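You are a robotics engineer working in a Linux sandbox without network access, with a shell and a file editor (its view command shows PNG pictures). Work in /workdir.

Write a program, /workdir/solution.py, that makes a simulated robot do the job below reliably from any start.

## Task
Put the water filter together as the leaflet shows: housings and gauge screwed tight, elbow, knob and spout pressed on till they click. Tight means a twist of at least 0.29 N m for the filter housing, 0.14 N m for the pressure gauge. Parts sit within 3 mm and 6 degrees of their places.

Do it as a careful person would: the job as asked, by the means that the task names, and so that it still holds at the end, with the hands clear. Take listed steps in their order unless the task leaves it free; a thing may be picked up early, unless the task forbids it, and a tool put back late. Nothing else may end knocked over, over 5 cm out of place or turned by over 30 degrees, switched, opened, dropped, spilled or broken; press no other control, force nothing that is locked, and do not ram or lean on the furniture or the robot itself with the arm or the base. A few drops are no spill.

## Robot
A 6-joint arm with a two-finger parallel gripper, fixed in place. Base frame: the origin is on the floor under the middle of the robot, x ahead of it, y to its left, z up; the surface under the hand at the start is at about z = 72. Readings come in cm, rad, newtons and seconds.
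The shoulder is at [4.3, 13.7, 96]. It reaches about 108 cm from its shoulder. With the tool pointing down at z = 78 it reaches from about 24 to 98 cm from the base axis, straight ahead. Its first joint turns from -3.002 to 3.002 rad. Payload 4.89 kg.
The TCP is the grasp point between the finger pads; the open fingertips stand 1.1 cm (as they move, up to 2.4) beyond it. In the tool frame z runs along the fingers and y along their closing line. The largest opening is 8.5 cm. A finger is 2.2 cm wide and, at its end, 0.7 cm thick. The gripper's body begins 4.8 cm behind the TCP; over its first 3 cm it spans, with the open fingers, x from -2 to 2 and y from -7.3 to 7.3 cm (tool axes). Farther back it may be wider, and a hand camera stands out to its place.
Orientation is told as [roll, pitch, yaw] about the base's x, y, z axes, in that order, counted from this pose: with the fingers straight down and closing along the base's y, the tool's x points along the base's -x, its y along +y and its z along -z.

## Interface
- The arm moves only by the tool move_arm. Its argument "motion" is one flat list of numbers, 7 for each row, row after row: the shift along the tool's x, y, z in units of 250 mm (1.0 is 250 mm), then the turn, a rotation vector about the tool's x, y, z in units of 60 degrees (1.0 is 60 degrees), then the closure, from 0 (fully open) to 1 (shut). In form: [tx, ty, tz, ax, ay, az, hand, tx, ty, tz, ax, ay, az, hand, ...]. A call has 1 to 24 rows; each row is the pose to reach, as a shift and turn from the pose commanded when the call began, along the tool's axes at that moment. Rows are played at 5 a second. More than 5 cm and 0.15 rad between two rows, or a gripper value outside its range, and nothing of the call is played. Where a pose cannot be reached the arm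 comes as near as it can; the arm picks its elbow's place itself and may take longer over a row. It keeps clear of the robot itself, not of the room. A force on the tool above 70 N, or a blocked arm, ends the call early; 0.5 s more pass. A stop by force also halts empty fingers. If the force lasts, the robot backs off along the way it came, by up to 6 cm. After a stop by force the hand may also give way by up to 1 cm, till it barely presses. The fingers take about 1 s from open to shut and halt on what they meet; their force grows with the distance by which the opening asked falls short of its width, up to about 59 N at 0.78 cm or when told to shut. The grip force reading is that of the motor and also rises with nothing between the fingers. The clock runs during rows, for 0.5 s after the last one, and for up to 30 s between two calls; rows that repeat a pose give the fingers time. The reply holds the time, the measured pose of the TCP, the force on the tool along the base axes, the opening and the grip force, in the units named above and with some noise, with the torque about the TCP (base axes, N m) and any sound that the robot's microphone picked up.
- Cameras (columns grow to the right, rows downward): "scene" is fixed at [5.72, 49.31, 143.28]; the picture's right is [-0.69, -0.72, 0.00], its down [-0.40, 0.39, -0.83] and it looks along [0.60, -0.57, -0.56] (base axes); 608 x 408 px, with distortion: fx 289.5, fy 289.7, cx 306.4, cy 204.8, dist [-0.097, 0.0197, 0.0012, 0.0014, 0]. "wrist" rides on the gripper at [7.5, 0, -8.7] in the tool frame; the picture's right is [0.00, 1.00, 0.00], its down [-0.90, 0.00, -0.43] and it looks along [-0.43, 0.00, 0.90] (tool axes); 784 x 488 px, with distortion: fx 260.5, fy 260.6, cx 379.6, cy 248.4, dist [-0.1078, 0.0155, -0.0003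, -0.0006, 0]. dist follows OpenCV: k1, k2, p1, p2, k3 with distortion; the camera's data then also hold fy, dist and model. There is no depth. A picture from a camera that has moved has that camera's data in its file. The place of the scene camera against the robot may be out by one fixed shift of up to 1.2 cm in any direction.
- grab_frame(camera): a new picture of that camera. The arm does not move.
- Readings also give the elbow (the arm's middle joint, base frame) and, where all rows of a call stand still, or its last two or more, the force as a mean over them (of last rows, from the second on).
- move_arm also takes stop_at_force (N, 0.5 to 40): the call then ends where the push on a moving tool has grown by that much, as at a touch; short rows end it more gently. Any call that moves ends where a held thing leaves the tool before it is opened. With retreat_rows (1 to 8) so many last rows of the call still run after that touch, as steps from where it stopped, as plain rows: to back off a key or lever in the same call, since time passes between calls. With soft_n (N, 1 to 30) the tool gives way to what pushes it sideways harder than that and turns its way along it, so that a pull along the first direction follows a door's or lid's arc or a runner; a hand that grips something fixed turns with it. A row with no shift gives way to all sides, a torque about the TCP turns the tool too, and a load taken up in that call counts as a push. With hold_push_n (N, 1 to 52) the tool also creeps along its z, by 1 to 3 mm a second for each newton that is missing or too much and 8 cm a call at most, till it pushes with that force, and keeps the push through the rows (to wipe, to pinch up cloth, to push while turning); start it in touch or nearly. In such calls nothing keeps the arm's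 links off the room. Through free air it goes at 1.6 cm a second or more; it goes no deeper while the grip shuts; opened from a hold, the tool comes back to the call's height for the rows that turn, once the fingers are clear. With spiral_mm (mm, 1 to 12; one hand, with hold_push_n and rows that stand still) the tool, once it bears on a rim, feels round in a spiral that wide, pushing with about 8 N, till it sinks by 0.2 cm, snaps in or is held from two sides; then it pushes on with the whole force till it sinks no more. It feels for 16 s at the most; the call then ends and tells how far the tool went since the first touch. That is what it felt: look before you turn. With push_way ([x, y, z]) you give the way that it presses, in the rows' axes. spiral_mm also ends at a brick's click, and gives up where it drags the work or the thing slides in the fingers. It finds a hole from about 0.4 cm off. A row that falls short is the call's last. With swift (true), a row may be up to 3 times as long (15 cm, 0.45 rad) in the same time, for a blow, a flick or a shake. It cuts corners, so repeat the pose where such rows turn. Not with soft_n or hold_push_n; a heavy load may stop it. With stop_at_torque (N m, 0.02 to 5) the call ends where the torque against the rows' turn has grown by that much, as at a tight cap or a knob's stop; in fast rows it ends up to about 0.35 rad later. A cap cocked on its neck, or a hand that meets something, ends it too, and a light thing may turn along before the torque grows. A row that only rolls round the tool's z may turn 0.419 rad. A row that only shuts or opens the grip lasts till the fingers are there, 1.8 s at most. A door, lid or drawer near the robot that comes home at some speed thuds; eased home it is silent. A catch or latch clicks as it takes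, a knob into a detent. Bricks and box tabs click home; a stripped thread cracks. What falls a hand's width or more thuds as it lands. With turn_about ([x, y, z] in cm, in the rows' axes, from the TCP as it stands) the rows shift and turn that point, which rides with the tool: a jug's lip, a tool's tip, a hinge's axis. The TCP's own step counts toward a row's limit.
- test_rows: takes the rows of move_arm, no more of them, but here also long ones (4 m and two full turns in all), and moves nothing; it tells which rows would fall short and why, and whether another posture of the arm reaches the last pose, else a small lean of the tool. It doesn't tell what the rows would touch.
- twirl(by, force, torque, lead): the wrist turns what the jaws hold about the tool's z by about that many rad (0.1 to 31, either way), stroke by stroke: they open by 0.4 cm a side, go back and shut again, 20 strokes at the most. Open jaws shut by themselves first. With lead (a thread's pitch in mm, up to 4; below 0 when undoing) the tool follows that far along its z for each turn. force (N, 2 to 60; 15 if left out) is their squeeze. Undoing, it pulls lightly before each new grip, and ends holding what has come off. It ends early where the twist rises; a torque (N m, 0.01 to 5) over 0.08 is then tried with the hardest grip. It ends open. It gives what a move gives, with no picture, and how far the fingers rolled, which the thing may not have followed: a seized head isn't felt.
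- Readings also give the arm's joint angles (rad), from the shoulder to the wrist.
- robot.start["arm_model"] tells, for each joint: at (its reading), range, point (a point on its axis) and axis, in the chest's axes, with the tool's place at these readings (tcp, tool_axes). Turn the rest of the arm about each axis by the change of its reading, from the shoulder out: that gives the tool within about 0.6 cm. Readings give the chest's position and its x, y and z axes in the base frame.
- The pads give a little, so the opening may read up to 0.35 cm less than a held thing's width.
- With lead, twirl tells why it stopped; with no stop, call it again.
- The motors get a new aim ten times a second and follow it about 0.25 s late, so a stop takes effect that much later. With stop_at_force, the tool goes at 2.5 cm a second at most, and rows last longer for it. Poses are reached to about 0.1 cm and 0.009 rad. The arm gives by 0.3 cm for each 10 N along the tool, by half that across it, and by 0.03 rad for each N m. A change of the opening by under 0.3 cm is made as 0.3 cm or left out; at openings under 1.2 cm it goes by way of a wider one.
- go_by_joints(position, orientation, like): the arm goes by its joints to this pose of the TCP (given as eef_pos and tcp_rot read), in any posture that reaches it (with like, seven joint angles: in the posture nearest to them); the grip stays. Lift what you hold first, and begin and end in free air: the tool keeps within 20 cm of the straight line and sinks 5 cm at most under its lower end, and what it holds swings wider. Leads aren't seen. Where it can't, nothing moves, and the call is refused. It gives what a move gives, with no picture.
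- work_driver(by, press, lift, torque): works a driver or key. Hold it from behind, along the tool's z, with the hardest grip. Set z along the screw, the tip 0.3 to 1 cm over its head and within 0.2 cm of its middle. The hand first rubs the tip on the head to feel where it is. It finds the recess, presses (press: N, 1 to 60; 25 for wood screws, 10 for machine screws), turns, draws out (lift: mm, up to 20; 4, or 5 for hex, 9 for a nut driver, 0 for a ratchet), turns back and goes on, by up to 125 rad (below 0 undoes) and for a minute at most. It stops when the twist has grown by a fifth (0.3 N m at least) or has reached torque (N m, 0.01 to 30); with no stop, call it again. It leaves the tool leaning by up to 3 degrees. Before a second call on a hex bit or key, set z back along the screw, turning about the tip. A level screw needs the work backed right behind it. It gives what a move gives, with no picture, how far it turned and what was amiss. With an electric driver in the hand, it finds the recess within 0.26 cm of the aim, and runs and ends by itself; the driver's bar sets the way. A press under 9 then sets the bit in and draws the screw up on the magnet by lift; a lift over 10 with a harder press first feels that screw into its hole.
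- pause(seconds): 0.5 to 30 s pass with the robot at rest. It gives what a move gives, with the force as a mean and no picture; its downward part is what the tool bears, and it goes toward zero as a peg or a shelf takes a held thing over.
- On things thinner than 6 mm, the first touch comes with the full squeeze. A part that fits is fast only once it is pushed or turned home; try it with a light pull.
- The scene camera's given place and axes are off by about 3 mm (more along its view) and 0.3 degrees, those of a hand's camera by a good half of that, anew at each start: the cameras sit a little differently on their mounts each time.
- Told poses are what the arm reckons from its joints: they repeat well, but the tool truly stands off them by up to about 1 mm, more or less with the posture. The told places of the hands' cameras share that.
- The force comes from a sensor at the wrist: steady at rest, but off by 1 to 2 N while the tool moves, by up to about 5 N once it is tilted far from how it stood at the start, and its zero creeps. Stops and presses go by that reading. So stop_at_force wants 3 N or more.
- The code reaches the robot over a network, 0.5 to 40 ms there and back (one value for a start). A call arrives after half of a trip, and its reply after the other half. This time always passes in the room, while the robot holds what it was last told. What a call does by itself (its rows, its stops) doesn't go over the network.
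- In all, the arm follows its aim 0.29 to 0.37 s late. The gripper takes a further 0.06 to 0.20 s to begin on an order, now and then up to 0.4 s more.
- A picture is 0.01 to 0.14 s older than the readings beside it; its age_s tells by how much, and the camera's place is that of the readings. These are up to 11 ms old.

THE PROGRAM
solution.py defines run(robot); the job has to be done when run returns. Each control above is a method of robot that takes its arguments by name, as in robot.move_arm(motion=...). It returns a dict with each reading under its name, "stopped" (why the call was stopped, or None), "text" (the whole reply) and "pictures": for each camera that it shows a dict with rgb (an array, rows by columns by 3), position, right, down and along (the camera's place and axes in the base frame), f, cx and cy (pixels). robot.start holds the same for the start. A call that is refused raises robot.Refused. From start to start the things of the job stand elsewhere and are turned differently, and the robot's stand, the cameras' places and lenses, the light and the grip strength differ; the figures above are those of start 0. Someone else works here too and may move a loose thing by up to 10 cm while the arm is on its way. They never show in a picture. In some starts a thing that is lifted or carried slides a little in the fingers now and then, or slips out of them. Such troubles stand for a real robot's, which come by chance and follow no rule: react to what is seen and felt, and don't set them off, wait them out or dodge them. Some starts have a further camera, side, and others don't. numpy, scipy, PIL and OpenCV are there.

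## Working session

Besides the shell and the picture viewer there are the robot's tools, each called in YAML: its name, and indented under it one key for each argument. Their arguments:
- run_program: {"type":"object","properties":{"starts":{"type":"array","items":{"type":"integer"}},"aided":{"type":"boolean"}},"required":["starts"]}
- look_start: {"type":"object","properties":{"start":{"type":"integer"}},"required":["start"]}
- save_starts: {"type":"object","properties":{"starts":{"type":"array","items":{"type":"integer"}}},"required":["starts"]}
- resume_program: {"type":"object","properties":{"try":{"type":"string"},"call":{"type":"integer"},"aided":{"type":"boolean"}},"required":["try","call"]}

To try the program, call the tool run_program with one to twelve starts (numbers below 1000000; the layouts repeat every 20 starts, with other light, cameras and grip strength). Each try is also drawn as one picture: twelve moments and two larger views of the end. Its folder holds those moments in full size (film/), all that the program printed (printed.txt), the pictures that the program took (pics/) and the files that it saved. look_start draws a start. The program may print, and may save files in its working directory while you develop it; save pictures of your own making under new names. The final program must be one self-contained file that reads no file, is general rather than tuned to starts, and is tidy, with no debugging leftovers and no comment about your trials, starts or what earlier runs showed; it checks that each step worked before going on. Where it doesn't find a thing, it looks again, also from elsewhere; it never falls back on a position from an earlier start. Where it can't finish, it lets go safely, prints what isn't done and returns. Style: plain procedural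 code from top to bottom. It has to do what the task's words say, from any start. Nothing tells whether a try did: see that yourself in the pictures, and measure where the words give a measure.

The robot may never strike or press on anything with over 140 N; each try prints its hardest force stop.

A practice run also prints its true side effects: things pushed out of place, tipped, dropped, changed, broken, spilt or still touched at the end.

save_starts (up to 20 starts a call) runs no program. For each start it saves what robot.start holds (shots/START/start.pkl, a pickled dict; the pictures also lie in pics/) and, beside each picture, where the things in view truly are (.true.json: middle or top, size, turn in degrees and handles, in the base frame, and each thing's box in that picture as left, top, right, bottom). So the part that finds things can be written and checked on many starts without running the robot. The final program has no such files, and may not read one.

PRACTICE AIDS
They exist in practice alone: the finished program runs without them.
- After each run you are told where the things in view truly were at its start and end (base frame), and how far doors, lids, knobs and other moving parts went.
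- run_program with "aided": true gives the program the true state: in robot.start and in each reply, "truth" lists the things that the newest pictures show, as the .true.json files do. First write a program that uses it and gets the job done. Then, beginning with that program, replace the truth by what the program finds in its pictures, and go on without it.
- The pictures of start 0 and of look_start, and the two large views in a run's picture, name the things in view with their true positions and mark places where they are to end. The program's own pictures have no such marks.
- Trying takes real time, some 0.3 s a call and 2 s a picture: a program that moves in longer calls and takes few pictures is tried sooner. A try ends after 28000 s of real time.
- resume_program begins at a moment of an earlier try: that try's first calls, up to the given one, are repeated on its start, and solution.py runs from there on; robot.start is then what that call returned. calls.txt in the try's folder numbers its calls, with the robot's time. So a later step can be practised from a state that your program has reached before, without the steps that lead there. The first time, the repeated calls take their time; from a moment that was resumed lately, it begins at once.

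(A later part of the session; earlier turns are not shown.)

```bash
cd /workdir && cat src/f_look.py src/g_grasp.py
```

```text
# ---------------------------------------------------------------- looking

SURVEY_PLACES = [(61, -18), (61, 10), (61, 36), (78, 33), (80, 8), (80, -18)]
SURVEY_HEIGHT = 106.0
LEAST_MERIT = {"spout": 0.6}


def look():
    camera = arm.robot.grab_frame(camera="wrist")["pictures"]["wrist"]
    return make_view(camera, told_pose(camera) @ np.linalg.inv(arm.camera_seat), arm.reply["gripper_width"])


def look_from(pose):
    travel(pose)
    return look()


def visible_share(view, targets, solids):
    sight = targets + np.arange(1.5, 25, 0.7)[:, None, None] * unit(camera_pose(view)[:3, 3] - targets)
    free = (sample(view.hand, project(view, targets), 1) == 0) & (distance(sight, solids, 1.0).min(0) > 0.2)
    return free.mean()


def viewpoints(targets, count, but=None, height=92.0):
    """Tool poses that show the target points unhidden, from near by and from different sides."""
    spot, solids, options = targets.mean(0), obstacles(but), []
    for x, y, spin in product((-12, -5, 2, 9, 16), (-14, -7, 0, 7, 14), np.array([0, -50, 50, -100, 100]) * DEG):
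        pose = tool_pose((spot[0] + x, spot[1] + y, height), spin)
        view = SimpleNamespace(**{**vars(world.sample_view), "told": pose @ arm.camera_seat})
        eye, along = view.told[:3, 3], view.told[:3, 2]
        if unit(spot - eye) @ along > 0.75:
            nearness = 25 / np.linalg.norm(spot - eye)
            options.append((pose, unit(spot - eye), visible_share(view, targets, solids) ** 2 * nearness * (1 - 0.08 * abs(spin))))
    gaps = clearance(np.array([option[0] for option in options]), moving_spheres(0), obstacles())
    options, chosen = [option for option, gap in zip(options, gaps) if gap > 2], []
    for _ in range(count if options else 0):
        chosen.append(max(options, key=lambda option: option[2] * min(
            [0.9] + [np.linalg.norm(option[1] - other[1]) for other in chosen])))
    return sorted([option[0] for option in chosen], key=lambda pose: heading(pose @ DOWN))


def look_around(targets, count, but=None, height=92.0):
    set_opening(0)
    return [look_from(pose) for pose in viewpoints(targets, count, but, height)]


def loose_kinds():
    kinds = [step.kind for step in STEPS[len(world.done):]]
    return sorted(kinds, key=FINDING_ORDER.index)


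def credible(part):
    return part is not None and part.merit > LEAST_MERIT.get(part.kind, 1.0)


def survey():
    """Looks over the whole table and finds the room, the base and all loose parts."""
    set_opening(0)
    world.parts = []
    views = [look_from(tool_pose((x, y, SURVEY_HEIGHT))) for x, y in SURVEY_PLACES]
    world.sample_view = views[0]
    learn_colour_cast(views)
    world.base, _ = find_base(views)
    find_room(views)
    find_trays(views)
    views += calibrate_camera()
    for x, y in ((-12, -36), (12, -36), (-6, 30)):
        views += look_around(apply(world.base, circle(8) * 9 + (x, y, TABLE + 1)), 1, height=96)
    for kind in loose_kinds():
        part = find_part(kind, views, world.parts, world.low, world.high)
        if credible(part):
            world.parts.append(part)


def calibrate_camera():
    """Views of the base's marks with the hand turned each way tell how the camera sits on it."""
    poses = [tool_pose(apply(world.base, (x, y, 94)), spin * DEG)
             for x, y, spin in ((-3, -6, -95), (-6, 0, -45), (-7, 0, 0), (-6, 0, 45), (-3, 6, 95), (-14, 0, 150))]
    gaps = clearance(np.array(poses), moving_spheres(0), obstacles())
    views = [look_from(pose) for pose, gap in zip(poses, gaps) if gap > 2]
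    world.base, _ = fit_base(world.base, views, [view.hand for view in views], 0.6, calibrate=True)
    return views


def refit(part, views, reach):
    others = [other for other in world.parts if other is not part]
    return fit_resting(part, views, world.leaflet + base_solids() + solids_of(others + fitted()), reach)


def find_near(part, views, radius):
    others = [other for other in world.parts if other is not part]
    return find_part(part.kind, views, others, centre(part)[:2] - radius, centre(part)[:2] + radius, [part.pose])


def still_there(part, views, view):
    """Refines the part's pose with one more view and tells whether that view bears it out."""
    before = centre(part)
    refit(part, views + [view], 0.4)
    return np.linalg.norm(centre(part) - before) < 0.6


def spread_points(part):
    points = outline_points(solids_of([part]))
    return points[::len(points) // 24 + 1]


def inspect(part):
    """Looks at a loose part from near by and brings its pose up to date. Returns the views."""
    for _ in range(3):
        views, before = look_around(spread_points(part), 3, part), centre(part)
        found = find_near(part, views, 12) if views else None
        if not credible(found):
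            break
        part.pose, part.merit, part.support, part.score = found.pose, found.merit, found.support, found.score
        if np.linalg.norm(centre(part) - before) < 4:
            return views
    raise Setback(f"the {part.kind} is not where it was")


# ---------------------------------------------------------------- grasping

MOST_TILT = 57 * DEG
APPROACH, LIFT = 5.0, 3.0
LEANS = np.array([0, 12, -12, 24, -24, 35, -35, 45, -45, 55, -55]) * DEG
YAWS = np.arange(24) * 15 * DEG


def handle(point, width, squeeze, tube_axis=None, closing=None, cost=0.0, depth=1.1):
    """A place to grip: across a tube from any side, or along one closing line. depth counts from the fingertips."""
    return SimpleNamespace(point=np.array(point, float), width=width, grip=max(width - squeeze, 0), cost=cost,
                           opening=width + (1.3 if depth > 1 else 1.0), tube_axis=tube_axis, closing=closing, depth=depth)


HANDLES = {
    "seal": [handle(out * 2.53 + 0.25 * Z, 0.8, 0.8, closing=out, depth=0.17) for out in circle(16)],
    "housing": [handle(height * Z, 5.6, 0.4, Z, cost=cost) for height, cost in ((11.3, 0.2), (9.3, 0), (3.6, 0.3), (1.6, 0.4))],
    "gauge": [handle(2.4 * Z, 4.0, 0.45, Z)],
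    "knob": [handle(1.3 * Z, 3.0, 0.9, Z)],
    "elbow": [handle((0.65, 0, 2.4), 3.3, 0.9, closing=X), handle(1.8 * Z, 2.0, 0.9, closing=Y, cost=1.5)],
    "spout": [handle(1.6 * Z, 2.2, 0.9, Z), handle(10.4 * Z, 1.0, 1.0, closing=Y, cost=0.1)]
             + [handle(height * Z, 1.0, 1.0, Z, cost=1.0) for height in (4.8, 7.5)]
             + [handle((a + b) / 2, 1.0, 1.0, unit(b - a), cost=2.0) for a, b in zip(HOOK[1::2], HOOK[2::2])],
    **{kind: [handle(8.4 * Z, 3.9, 0.4, Z), handle(7.0 * Z, 3.9, 0.4, Z, cost=0.2)] for kind in CARTRIDGES},
}


def awkwardness(poses):
    joints, tilt = posture(poses), np.arccos(np.clip(-poses[:, 2, 2], -1, 1))
    cost = 0.8 * tilt ** 2 + 0.06 * abs(joints.roll) + ramp(abs(joints.roll), 2.4, 3.0) + ramp(-joints.bend, -0.6, -0.3)
    return np.where(joints.reachable & (tilt < MOST_TILT), cost, np.inf)


def grasps(part):
    """All ways to hold the part where it is, the handiest first."""
    found = []
    for hold in HANDLES[part.kind]:
        if hold.closing is None:
            axis = part.pose[:3, :3] @ hold.tube_axis
            level = unit(np.cross(axis, Z if abs(axis[2]) < 0.97 else world.base[:3, 0]))
            closings = [turn(angle * axis)[:3, :3] @ level for angle in YAWS]
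        else:
            closings = [sign * part.pose[:3, :3] @ hold.closing for sign in (1, -1)]
        for closing, lean in product(closings, LEANS[:1] if part.kind == "seal" else LEANS):
            if abs(closing[2]) < 0.7:
                along = turn(lean * closing)[:3, :3] @ unit(closing * closing[2] - Z)
                pose = shift(*apply(part.pose, hold.point) + (hold.depth - tip_depth(hold.width)) * along)
                pose[:3, :3] = np.transpose([np.cross(closing, along), closing, along])
                up = unit(Z - closing * closing[2])
                found += [SimpleNamespace(hold=hold, pose=shift(*rise * up) @ pose, cost=hold.cost + rise + closing[2] ** 2)
                          for rise in ((0,) if part.kind == "seal" else (0, 0.25, 0.5, 0.75))]
    for grasp, cost in zip(found, awkwardness(np.array([grasp.pose for grasp in found])) if found else []):
        grasp.cost += cost
        grasp.relative = np.linalg.inv(part.pose) @ grasp.pose
    return sorted((grasp for grasp in found if grasp.cost < np.inf), key=lambda grasp: grasp.cost)


def crampedness(pose, hold, lift, solids):
    """Cost of the open hand's way along its fingers to this pose, and of the closed hand's way straight up from it."""
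    opened, closed = moving_spheres(hold.opening), moving_spheres(hold.width)
    if min(clearance(pose[None], spheres, floors())[0] for spheres in (opened, closed)) < 0.04:
        return np.inf
    gap = clearance(np.array([pose @ shift(z=-back) for back in np.linspace(0, APPROACH, 4)]), opened, solids).min()
    if gap > 0.2:
        gap = min(gap, clearance(np.array([shift(z=up) @ pose for up in np.linspace(0, lift, 4)]), closed, solids).min())
    return 3 * max(1.3 - gap, 0) ** 2 if gap > 0.2 else np.inf


def plan(part, goals, lift=LIFT, most_lean=np.pi):
    """The best grasp that is clear both where the part is and at one of the goal poses, with that goal; or None."""
    solids, own = obstacles(but=part), solids_of([part])
    shape = outline_points(SHAPES[part.kind])
    goals = np.array([goal for goal in goals if distance(apply(goal, shape) + 0.3 * Z, solids, 1.0).min() > 0.1]).reshape(-1, 4, 4)
    best_cost, best = np.inf, None
    for grasp in grasps(part) if len(goals) else []:
        if grasp.cost > best_cost - 0.1:
            break
        lean = np.arccos(np.clip(-grasp.relative[2, 2], -1, 1))
        costs = awkwardness(goals @ grasp.relative) + (3 * lean if most_lean < np.pi else 0) + grasp.cost
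        if lean > most_lean or costs.min() > best_cost - 0.1:
            continue
        way = np.array([grasp.pose @ shift(z=-back) for back in (0, 1.5, 3)])
        if clearance(way, moving_spheres(grasp.hold.opening), own).min() < 0.15:
            continue
        costs += crampedness(grasp.pose, grasp.hold, LIFT, solids)
        for index in np.argsort(costs):
            if not costs[index] < best_cost - 0.1:
                break
            cost = costs[index] + crampedness(goals[index] @ grasp.relative, grasp.hold, lift, solids)
            if cost < best_cost:
                best_cost, best = cost, (grasp, goals[index])
    return best


def back_away(length=APPROACH):
    move(arm.pose @ shift(z=-length))


def pick(part, grasp, views):
    set_opening(grasp.hold.opening)
    view, planned = look_from(grasp.pose @ shift(z=-APPROACH)), part.pose
    if not still_there(part, views, view):
        raise Setback(f"the {part.kind} has moved")
    pose = part.pose @ grasp.relative
    if part.kind not in KEYED:
        swing = Rotation.align_vectors([part.pose[:3, 2]], [planned[:3, 2]])[0].as_rotvec()
        part.pose = about(centre(part), swing) @ shift(*centre(part) - apply(planned, middle(part.kind))) @ planned
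        pose = part.pose @ grasp.relative
    settle(pose @ shift(z=-APPROACH))
    zero, extra = upward_force(), 0.35 if part.kind == "seal" else 0.0
    if feel(pose @ shift(z=-1.0), 5.0, 0.5) or feel(pose @ shift(z=extra), 3.5, 0.15):
        if apply(np.linalg.inv(pose), arm.pose[:3, 3])[2] < -0.4:
            back_away()
            raise Setback(f"the fingers met something on their way to the {part.kind}")
    ease_off(zero, 0.5)
    set_opening(grasp.hold.grip)
    if not (holding() and abs(arm.reply["gripper_width"] - grasp.hold.width) < 0.5):
        set_opening(grasp.hold.opening)
        back_away()
        raise Setback(f"the {part.kind} was not gripped")
    part.grip, part.hold = np.linalg.inv(arm.measured) @ part.pose, grasp.hold
    part.grip[1, 3] -= apply(part.grip, grasp.hold.point)[1]
    arm.held = part
    move(shift(z=LIFT) @ arm.pose, 1.5)


def check_grip(view):
    """Finds how the held part sits in the fingers now; it can only have moved in the plane of the pads."""
    part = arm.held
    pose, support = fit_shape(CUES[part.kind], view.tool @ part.grip, [view], [view.hand],
                              [0.2, 0.003, 0.2, 0.001, 0.05, 0.001], 1.0, axes=view.tool[:3, :3])
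    part.grip = np.linalg.inv(view.tool) @ pose
    return support


def holding_at(pose):
    """The tool pose that puts the held part at this pose."""
    return pose @ np.linalg.inv(arm.held.grip)


def let_go(opening=None):
    part, arm.held = arm.held, None
    part.pose = arm.measured @ part.grip
    set_opening(opening or part.hold.opening)
    back_away()


def set_down(goal):
    """Stands or lays the held part on the table."""
    check_grip(look_from(holding_at(shift(z=LIFT) @ goal)))
    settle(holding_at(shift(z=LIFT) @ goal))
    if not feel(holding_at(shift(z=0.8) @ goal), 4.0, 0.5):
        feel(holding_at(shift(z=-1.5) @ goal), 3.0, 0.1)
    let_go()


def free_places(part):
    """A few places on the bare table with room around them, near the middle of the arm's range."""
    points = grid(np.arange(world.low[0] + 12, world.high[0] - 12, 2), np.arange(world.low[1] + 18, world.high[1] - 12, 2), [TABLE])
    points = points.reshape(-1, 3)
    room = distance(points + 0.3 * Z, obstacles(but=part) + floors()[1:], 11.0)
    rating = np.where(room > 5, room - 0.4 * np.linalg.norm(points - (60, 5, TABLE), axis=1), -99)
    places = []
    for _ in range(3):
        places.append(points[rating.argmax()])
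        rating[np.linalg.norm(points - places[-1], axis=1) < 9] = -99
    return places


def table_poses(part, rests, yaws):
    return [shift(*place) @ resting(part.kind, rest, yaw) for place, rest, yaw in product(free_places(part), rests, yaws)]
```

```bash
cd /workdir && cat src/h_fit.py; cat harness.py; cat solution.py; cat L
```

```text
# ---------------------------------------------------------------- fitting the parts

# Heights of a part's mouth: where it first meets the base or what is on it, and where it comes to rest.
ENTRY = {"seal": SPIGOT_TOP, "housing": 87.6, **{kind: SPIGOT_TOP for kind in CARTRIDGES}, **{kind: STUD_TOP for kind in PORTS}}
LANDING = {"seal": 77.1, "housing": 76.9, "gauge": 76.5, "knob": 75.95, "elbow": 75.95, "spout": 75.95,
           **{kind: 77.05 for kind in CARTRIDGES}}
HOVER = 1.2
THREADS = {"housing": SimpleNamespace(pitch=0.3, torque=0.55, width=5.6, height=11.6),
           "gauge": SimpleNamespace(pitch=0.175, torque=0.3, width=4.0, height=3.0)}


def seat_pose(step, height, yaw=0.0):
    return world.base @ shift(z=height - step.home[2, 3]) @ step.home @ turn(yaw * Z)


def mouth_height():
    return (arm.measured @ arm.held.grip)[2, 3]


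def at_height(height):
    """The present tool pose, raised or lowered to put the held part's mouth at this height."""
    return shift(z=height - (arm.pose @ arm.held.grip)[2, 3]) @ arm.pose


def bring_over(step, yaw):
    """Carries the held part to just over its seat and lines it up by what the camera sees there."""
    height = ENTRY[step.kind] + HOVER
    view = look_from(holding_at(seat_pose(step, height, yaw)))
    check_grip(view)
    settle(holding_at(seat_pose(step, height, yaw)))


def aim_mouth(place):
    """Brings the held part's mouth to this place, as closely as the arm's play allows."""
    for _ in range(4):
        miss = place - (arm.measured @ arm.held.grip)[:3, 3]
        if np.linalg.norm(miss * (1, 1, 0.3)) < 0.04:
            return
        move(shift(*miss) @ arm.pose)


def slide_on(step, rest):
    """Lowers the held part to the given height; where it catches on the way, it tries a little to each side."""
    entry = ENTRY[step.kind]
    for offset in [0 * X, *circle(6) * 0.13, *circle(10) * 0.26]:
        aim_mouth(seat_pose(step, entry + 0.35)[:3, 3] + offset)
        caught = feel(at_height(max(entry - 0.6, rest)), 3.5, 0.12)
        if not caught and entry - rest > 1.5:
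            caught = feel(at_height(rest + 0.6), 4.0, 0.5)
        if not caught:
            feel(at_height(rest - 0.3), 3.5, 0.1)
        if mouth_height() < rest + min(0.4, (entry - rest) * 0.6):
            return
        move(at_height(entry + 0.35))
    raise Setback(f"the {step.kind} does not go onto its seat")


def fit_seal(step):
    feel(at_height(LANDING["seal"] - 0.4), 3.0, 0.15)
    let_go(1.4)
    set_opening(4.9)
    for spin in (0, 90 * DEG):
        place = seat_pose(step, 0)[:3, 3]
        travel(tool_pose(place + 82 * Z, spin))
        feel(tool_pose(place + 77.7 * Z, spin), 7.0, 0.25)
        back_away()


def fit_cartridge(step):
    slide_on(step, LANDING[step.kind])
    let_go()


def press_home(step):
    zero = upward_force()
    slide_on(step, LANDING[step.kind])
    arm.heard = ""
    for _ in range(30):
        if arm.heard or upward_force() - zero > 50:
            break
        move(shift(z=-0.12) @ arm.pose)
    ease_off(zero, 4)
    if not arm.heard:
        raise Setback(f"the {step.kind} does not click")
    let_go()


def twist():
    return arm.reply["moment"][2]


def free_sweep(step, thread):
    """The widest range of spins, up to half a turn, in which the hand has room around the seated part."""
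    spins = heading(world.base) + np.arange(-170, 171, 2) * DEG
    place = seat_pose(step, step.home[2, 3] + thread.height - 1.1 + tip_depth(thread.width))[:3, 3]
    poses = np.array([tool_pose(place, spin) for spin in spins])
    gaps = np.minimum(*(clearance(poses, moving_spheres(thread.width + extra), obstacles()) for extra in (0, 0.7)))
    ranges = [(first, last) for first in range(len(spins)) for last in range(first + 5, min(first + 81, len(spins)))
              if gaps[first:last + 1].min() > 0.35]
    if not ranges:
        raise Setback(f"there is no room to turn the {step.kind}")
    first, last = max(ranges, key=lambda ends: ends[1] - ends[0] - 0.01 * abs(sum(ends) - len(spins)))
    return spins[first], spins[last]


def turn_about_seat(axis, angle, thread):
    """Tightens by the angle, following the thread. Returns the angle turned before the twist rose."""
    start, count = arm.pose, int(abs(angle) / ROW_TURN) + 1
    play([shift(z=-thread.pitch * part / (2 * np.pi)) @ about(axis, -part * Z) @ start
          for part in np.linspace(0, angle, count + 1)[1:]], stop_at_torque=0.12)
    return wrap(heading(start) - heading(arm.pose))


def screw_home(step):
    thread, part = THREADS[step.kind], arm.held
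    low, high = free_sweep(step, thread)
    slide_on(step, LANDING[step.kind])
    axis = seat_pose(step, 0)[:3, 3] * (1, 1, 0)
    full = (LANDING[step.kind] - step.home[2, 3]) / thread.pitch * 2 * np.pi
    turned = turn_about_seat(axis, 6 * DEG, thread)
    arm.held = None
    while turned < 1.6 * full:
        set_opening(thread.width + 0.7)
        height = max(LANDING[step.kind] - thread.pitch * turned / (2 * np.pi), step.home[2, 3])
        settle(tool_pose(axis + (height + thread.height - 1.1 + tip_depth(thread.width)) * Z, high))
        zero, left = twist(), high - low
        set_opening(thread.width - 0.3)
        while left > 2 * DEG:
            if twist() - zero > thread.torque:
                set_opening(thread.width + 0.7)
                back_away()
                return
            resisting = twist() - zero > 0.13
            if resisting:
                set_opening(thread.width - 0.9)
            angle = max(turn_about_seat(axis, 1.5 * DEG if resisting else left, thread), 0.5 * DEG)
            turned, left = turned + angle, left - angle
    raise Setback(f"the {step.kind} does not get tight")


def seat_goals(step):
    yaws = [0.0] if step.kind in KEYED else YAWS
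    return [seat_pose(step, ENTRY["seal"] + HOVER if step.kind == "seal" else LANDING[step.kind], yaw) for yaw in yaws]


def yaw_on_seat(step, goal):
    return heading(np.linalg.inv(world.base @ step.home) @ goal)


def restage(part, step, views):
    """Moves the part to where it is easier to take: upright if that can be done at once, else lying."""
    if part.kind == "spout":
        found = plan(part, [seat_pose(step, 76.3, yaw) for yaw in YAWS])
        if found:
            pick(part, found[0], views)
            bring_over(step, yaw_on_seat(step, found[1]))
            slide_on(step, 76.55)
            let_go()
            return True
    for rests, yaws in (([UPRIGHT], YAWS), ([LYING, LYING.T], (0, np.pi)))[part.kind == "spout":]:
        found = plan(part, table_poses(part, rests, yaws))
        if found:
            pick(part, found[0], views)
            set_down(found[1])
            return True
    return False


def fetch(step, attempt):
    """Gets a part for the step into the hand, held so that it can go straight on. Returns it and its turn on the seat."""
    parts = sorted((part for part in world.parts if part.kind == step.kind), key=lambda part: -round(part.pose[2, 2]))
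    if not parts:
        raise Setback(f"no {step.kind} is to be seen")
    part = parts[attempt % len(parts)]
    for _ in range(4):
        views = inspect(part)
        most_lean = np.pi if step.kind in ("knob", "elbow", "spout") else 14 * DEG
        found = plan(part, seat_goals(step), ENTRY[step.kind] + HOVER - LANDING[step.kind], most_lean)
        if found:
            pick(part, found[0], views)
            return part, yaw_on_seat(step, found[1])
        if not restage(part, step, views):
            raise Setback(f"the {step.kind} cannot be gripped")
    raise Setback(f"the {step.kind} cannot be brought upright")


def do_step(step, attempt):
    part, yaw = fetch(step, attempt)
    bring_over(step, yaw)
    world.parts.remove(part)
    if step.kind == "seal":
        fit_seal(step)
    elif step.kind in CARTRIDGES:
        fit_cartridge(step)
    elif step.kind in THREADS:
        screw_home(step)
    else:
        press_home(step)
    world.done.append(step)


def begin(robot):
    vars(world).update(base=shift(500), trays=[], leaflet=[], parts=[], done=[], mount=np.eye(4),
                       low=np.array([0, -200]), high=np.array([200, 200]))
    vars(arm).update(robot=robot, held=None, heard="", opening=min(robot.start["gripper_width"], FULL_OPENING))
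    note(robot.start)
    arm.pose = arm.measured
    arm.camera_seat = np.linalg.inv(arm.pose) @ told_pose(robot.grab_frame(camera="wrist")["pictures"]["wrist"])


"""dev only: logging wrappers round sol.py"""
import sys,os,time,pickle,traceback,copy
sys.path.insert(0,'/workdir')
import numpy as np, sol
from sol import *
LOG=open('log.txt','w'); N={'calls':0,'pics':0}; TRUTH={}
def log(*a): print(*a,file=LOG,flush=True)
f2=lambda v:'['+' '.join('%.2f'%x for x in np.ravel(v))+']'
NAME={'seal':'seal','housing':'filter housing','gauge':'gauge','knob':'knob','elbow':'elbow','spout':'spout','sediment':'sediment','carbon':'carbon','softener':'softener'}
class Spy:
    def __init__(s,r): s.r=r; s.start=r.start; s.Refused=r.Refused; s.rec=[]
    def __getattr__(s,n):
        def call(**kw):
            rep=getattr(s.r,n)(**kw); N['calls']+=1
            if n=='grab_frame': N['pics']+=1
            if 'truth' in rep: TRUTH['now']=rep['truth']
            if n=='move_arm':
                k={a:b for a,b in kw.items() if a!='motion'}
                log('    #%d'%N['calls'],len(kw['motion'])//7,k or '',f2(rep['eef_pos']),'r',f2(np.degrees(rep['tcp_rot'])),'F',f2(rep['contact_force']),'M',f2(rep['moment']),'w',rep['gripper_width'],rep['finger_force'],(rep['stopped'] or '')[:60],rep.get('heard',''))
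            return rep
        return call
def true_of(kind,c):
    T=[t for t in TRUTH.get('now',[]) if NAME.get(kind,kind) in t['name']]
    return min(T,key=lambda t:np.linalg.norm(np.array(t['centre'])-c)) if T else None
def cmp(kind,pose):
    c=apply(pose,middle(kind)); t=true_of(kind,c)
    s='%s c%s tilt %.1f head %.1f'%(kind,f2(c),np.degrees(np.arccos(np.clip(pose[2,2],-1,1))),np.degrees(heading(pose)))
    if t: s+=' ERR%s ttilt %.1f tyaw %.1f'%(f2(c-t['centre']),t['tilt'],t['yaw'])
    return s
SNAP=[]
def slim(v): 
    return dict(n=v.n,tool=v.tool,opening=v.opening)
def snap(tag,**kw):
    w={k:v for k,v in vars(world).items() if k!='sample_view'}
    SNAP.append(dict(tag=tag,call=N['calls'],world=copy.deepcopy(w),held=copy.deepcopy(arm.held),truth=TRUTH.get('now'),arm=(arm.pose,arm.opening),**copy.deepcopy(kw)))
    pickle.dump(SNAP,open('snap.pk','wb'))
def wrap_fn(name,before=None,after=None):
    f=getattr(sol,name)
    def g(*a,**k):
        if before: before(*a,**k)
        t=time.process_time(); r=f(*a,**k)
        if after: after(r,time.process_time()-t,*a,**k)
        return r
    setattr(sol,name,g)
VIEWS=[]
def a_look(v,t):
    v.n=N['pics']; v.opening=arm.reply['gripper_width']; v.truth=TRUTH.get('now'); VIEWS.append(dict(slim(v),truth=v.truth,call=N['calls'])); pickle.dump(VIEWS,open('views.pk','wb')); log('    pic',v.n)
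wrap_fn('look',after=a_look)
def a_survey(r,t):
    b=true_of('filter base',world.base[:3,3])
    log('SURVEY %.0fs'%t,'base',f2(world.base[:2,3]),'%.2f'%np.degrees(heading(world.base)),b and (b['centre'],b['yaw']),'mount',f2(world.mount[:3,3]),f2(np.degrees(Rotation.from_matrix(world.mount[:3,:3]).as_rotvec())))
    log('  ',' '.join('%s%.2f'%(p.kind[:4],p.merit) for p in world.parts)); snap('survey')
wrap_fn('survey',after=a_survey)
def a_insp(r,t,p): log('INSPECT %.0fs'%t,cmp(p.kind,p.pose),'merit %.2f sup %.2f agr %.2f'%(p.merit,p.support,p.score),[v.n for v in r]); snap('inspect',part=p,views=[v.n for v in r])
wrap_fn('inspect',after=a_insp)
def a_plan(r,t,p,*a,**k):
    if not r: log('PLAN none %.1fs'%t); return
    g,goal=r; tl=lambda P:'tilt %.0f spin %.0f'%(np.degrees(np.arccos(np.clip(-P[2,2],-1,1))),np.degrees(lean_and_spin(P)[1]))
    log('PLAN %.1fs'%t,'hold',f2(g.hold.point),'cost %.2f'%g.cost,tl(g.pose),'->',f2(goal[:3,3]),tl(goal@g.relative))
wrap_fn('plan',after=a_plan)
def a_still(r,t,p,views,view): log('HOVER',r,cmp(p.kind,p.pose),'sup %.2f'%p.support,view.n); snap('hover',part=p,views=[v.n for v in views+[view]])
wrap_fn('still_there',after=a_still)
def b_grip(view): N['grip']=arm.held.grip; snap('grip',views=[view.n])
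def a_grip(r,t,view):
    p=arm.held; d=p.grip@np.linalg.inv(N['grip'])
    log('GRIP',view.n,'sup',r,'d',f2(apply(p.grip,middle(p.kind))-apply(N['grip'],middle(p.kind))),'rot',f2(np.degrees(Rotation.from_matrix(d[:3,:3]).as_rotvec())),'\n   nominal',cmp(p.kind,view.tool@N['grip']),'\n   fitted ',cmp(p.kind,view.tool@p.grip))
wrap_fn('check_grip',b_grip,a_grip)
def b_step(step,*a): log('STEP',len(world.done),step.kind,'call',N['calls'],'cpu %.0f'%time.process_time()); snap('step')
wrap_fn('do_step',b_step)
def a_play(r,t,poses,**k):
    log('    #   e',f2(arm.measured[:3,3]-poses[-1][:3,3]),f2(np.degrees(Rotation.from_matrix(arm.measured[:3,:3]@poses[-1][:3,:3].T).as_rotvec())))
wrap_fn('play',after=a_play)
def restore(folder,call):
    S=[s for s in pickle.load(open(folder+'/snap.pk','rb')) if s['call']<=call][-1]
    vars(world).update(S['world']); world.done=STEPS[:len(world.done)]; arm.pose,arm.opening=S['arm']
    N['calls']+=call; sol.set_opening(0); world.sample_view=sol.look()
import sys; sys.path.insert(0,'/workdir')
from harness import *
def run(robot):
    try:
        sol.begin(Spy(robot)); restore('/workdir/runs/020_start2',140)
        for step in STEPS[len(world.done):7]: sol.do_step(step,0)
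    except Exception as e:
        log(traceback.format_exc()[-300:]); print(repr(e))
    print(N['calls'],N['pics'],time.process_time())
#!/bin/sh
# L [runprefix] : log without move lines
d=$(ls -d /workdir/runs/${1:-}* | tail -1); echo $d; grep -v '^    [#p]' $d/log.txt
```

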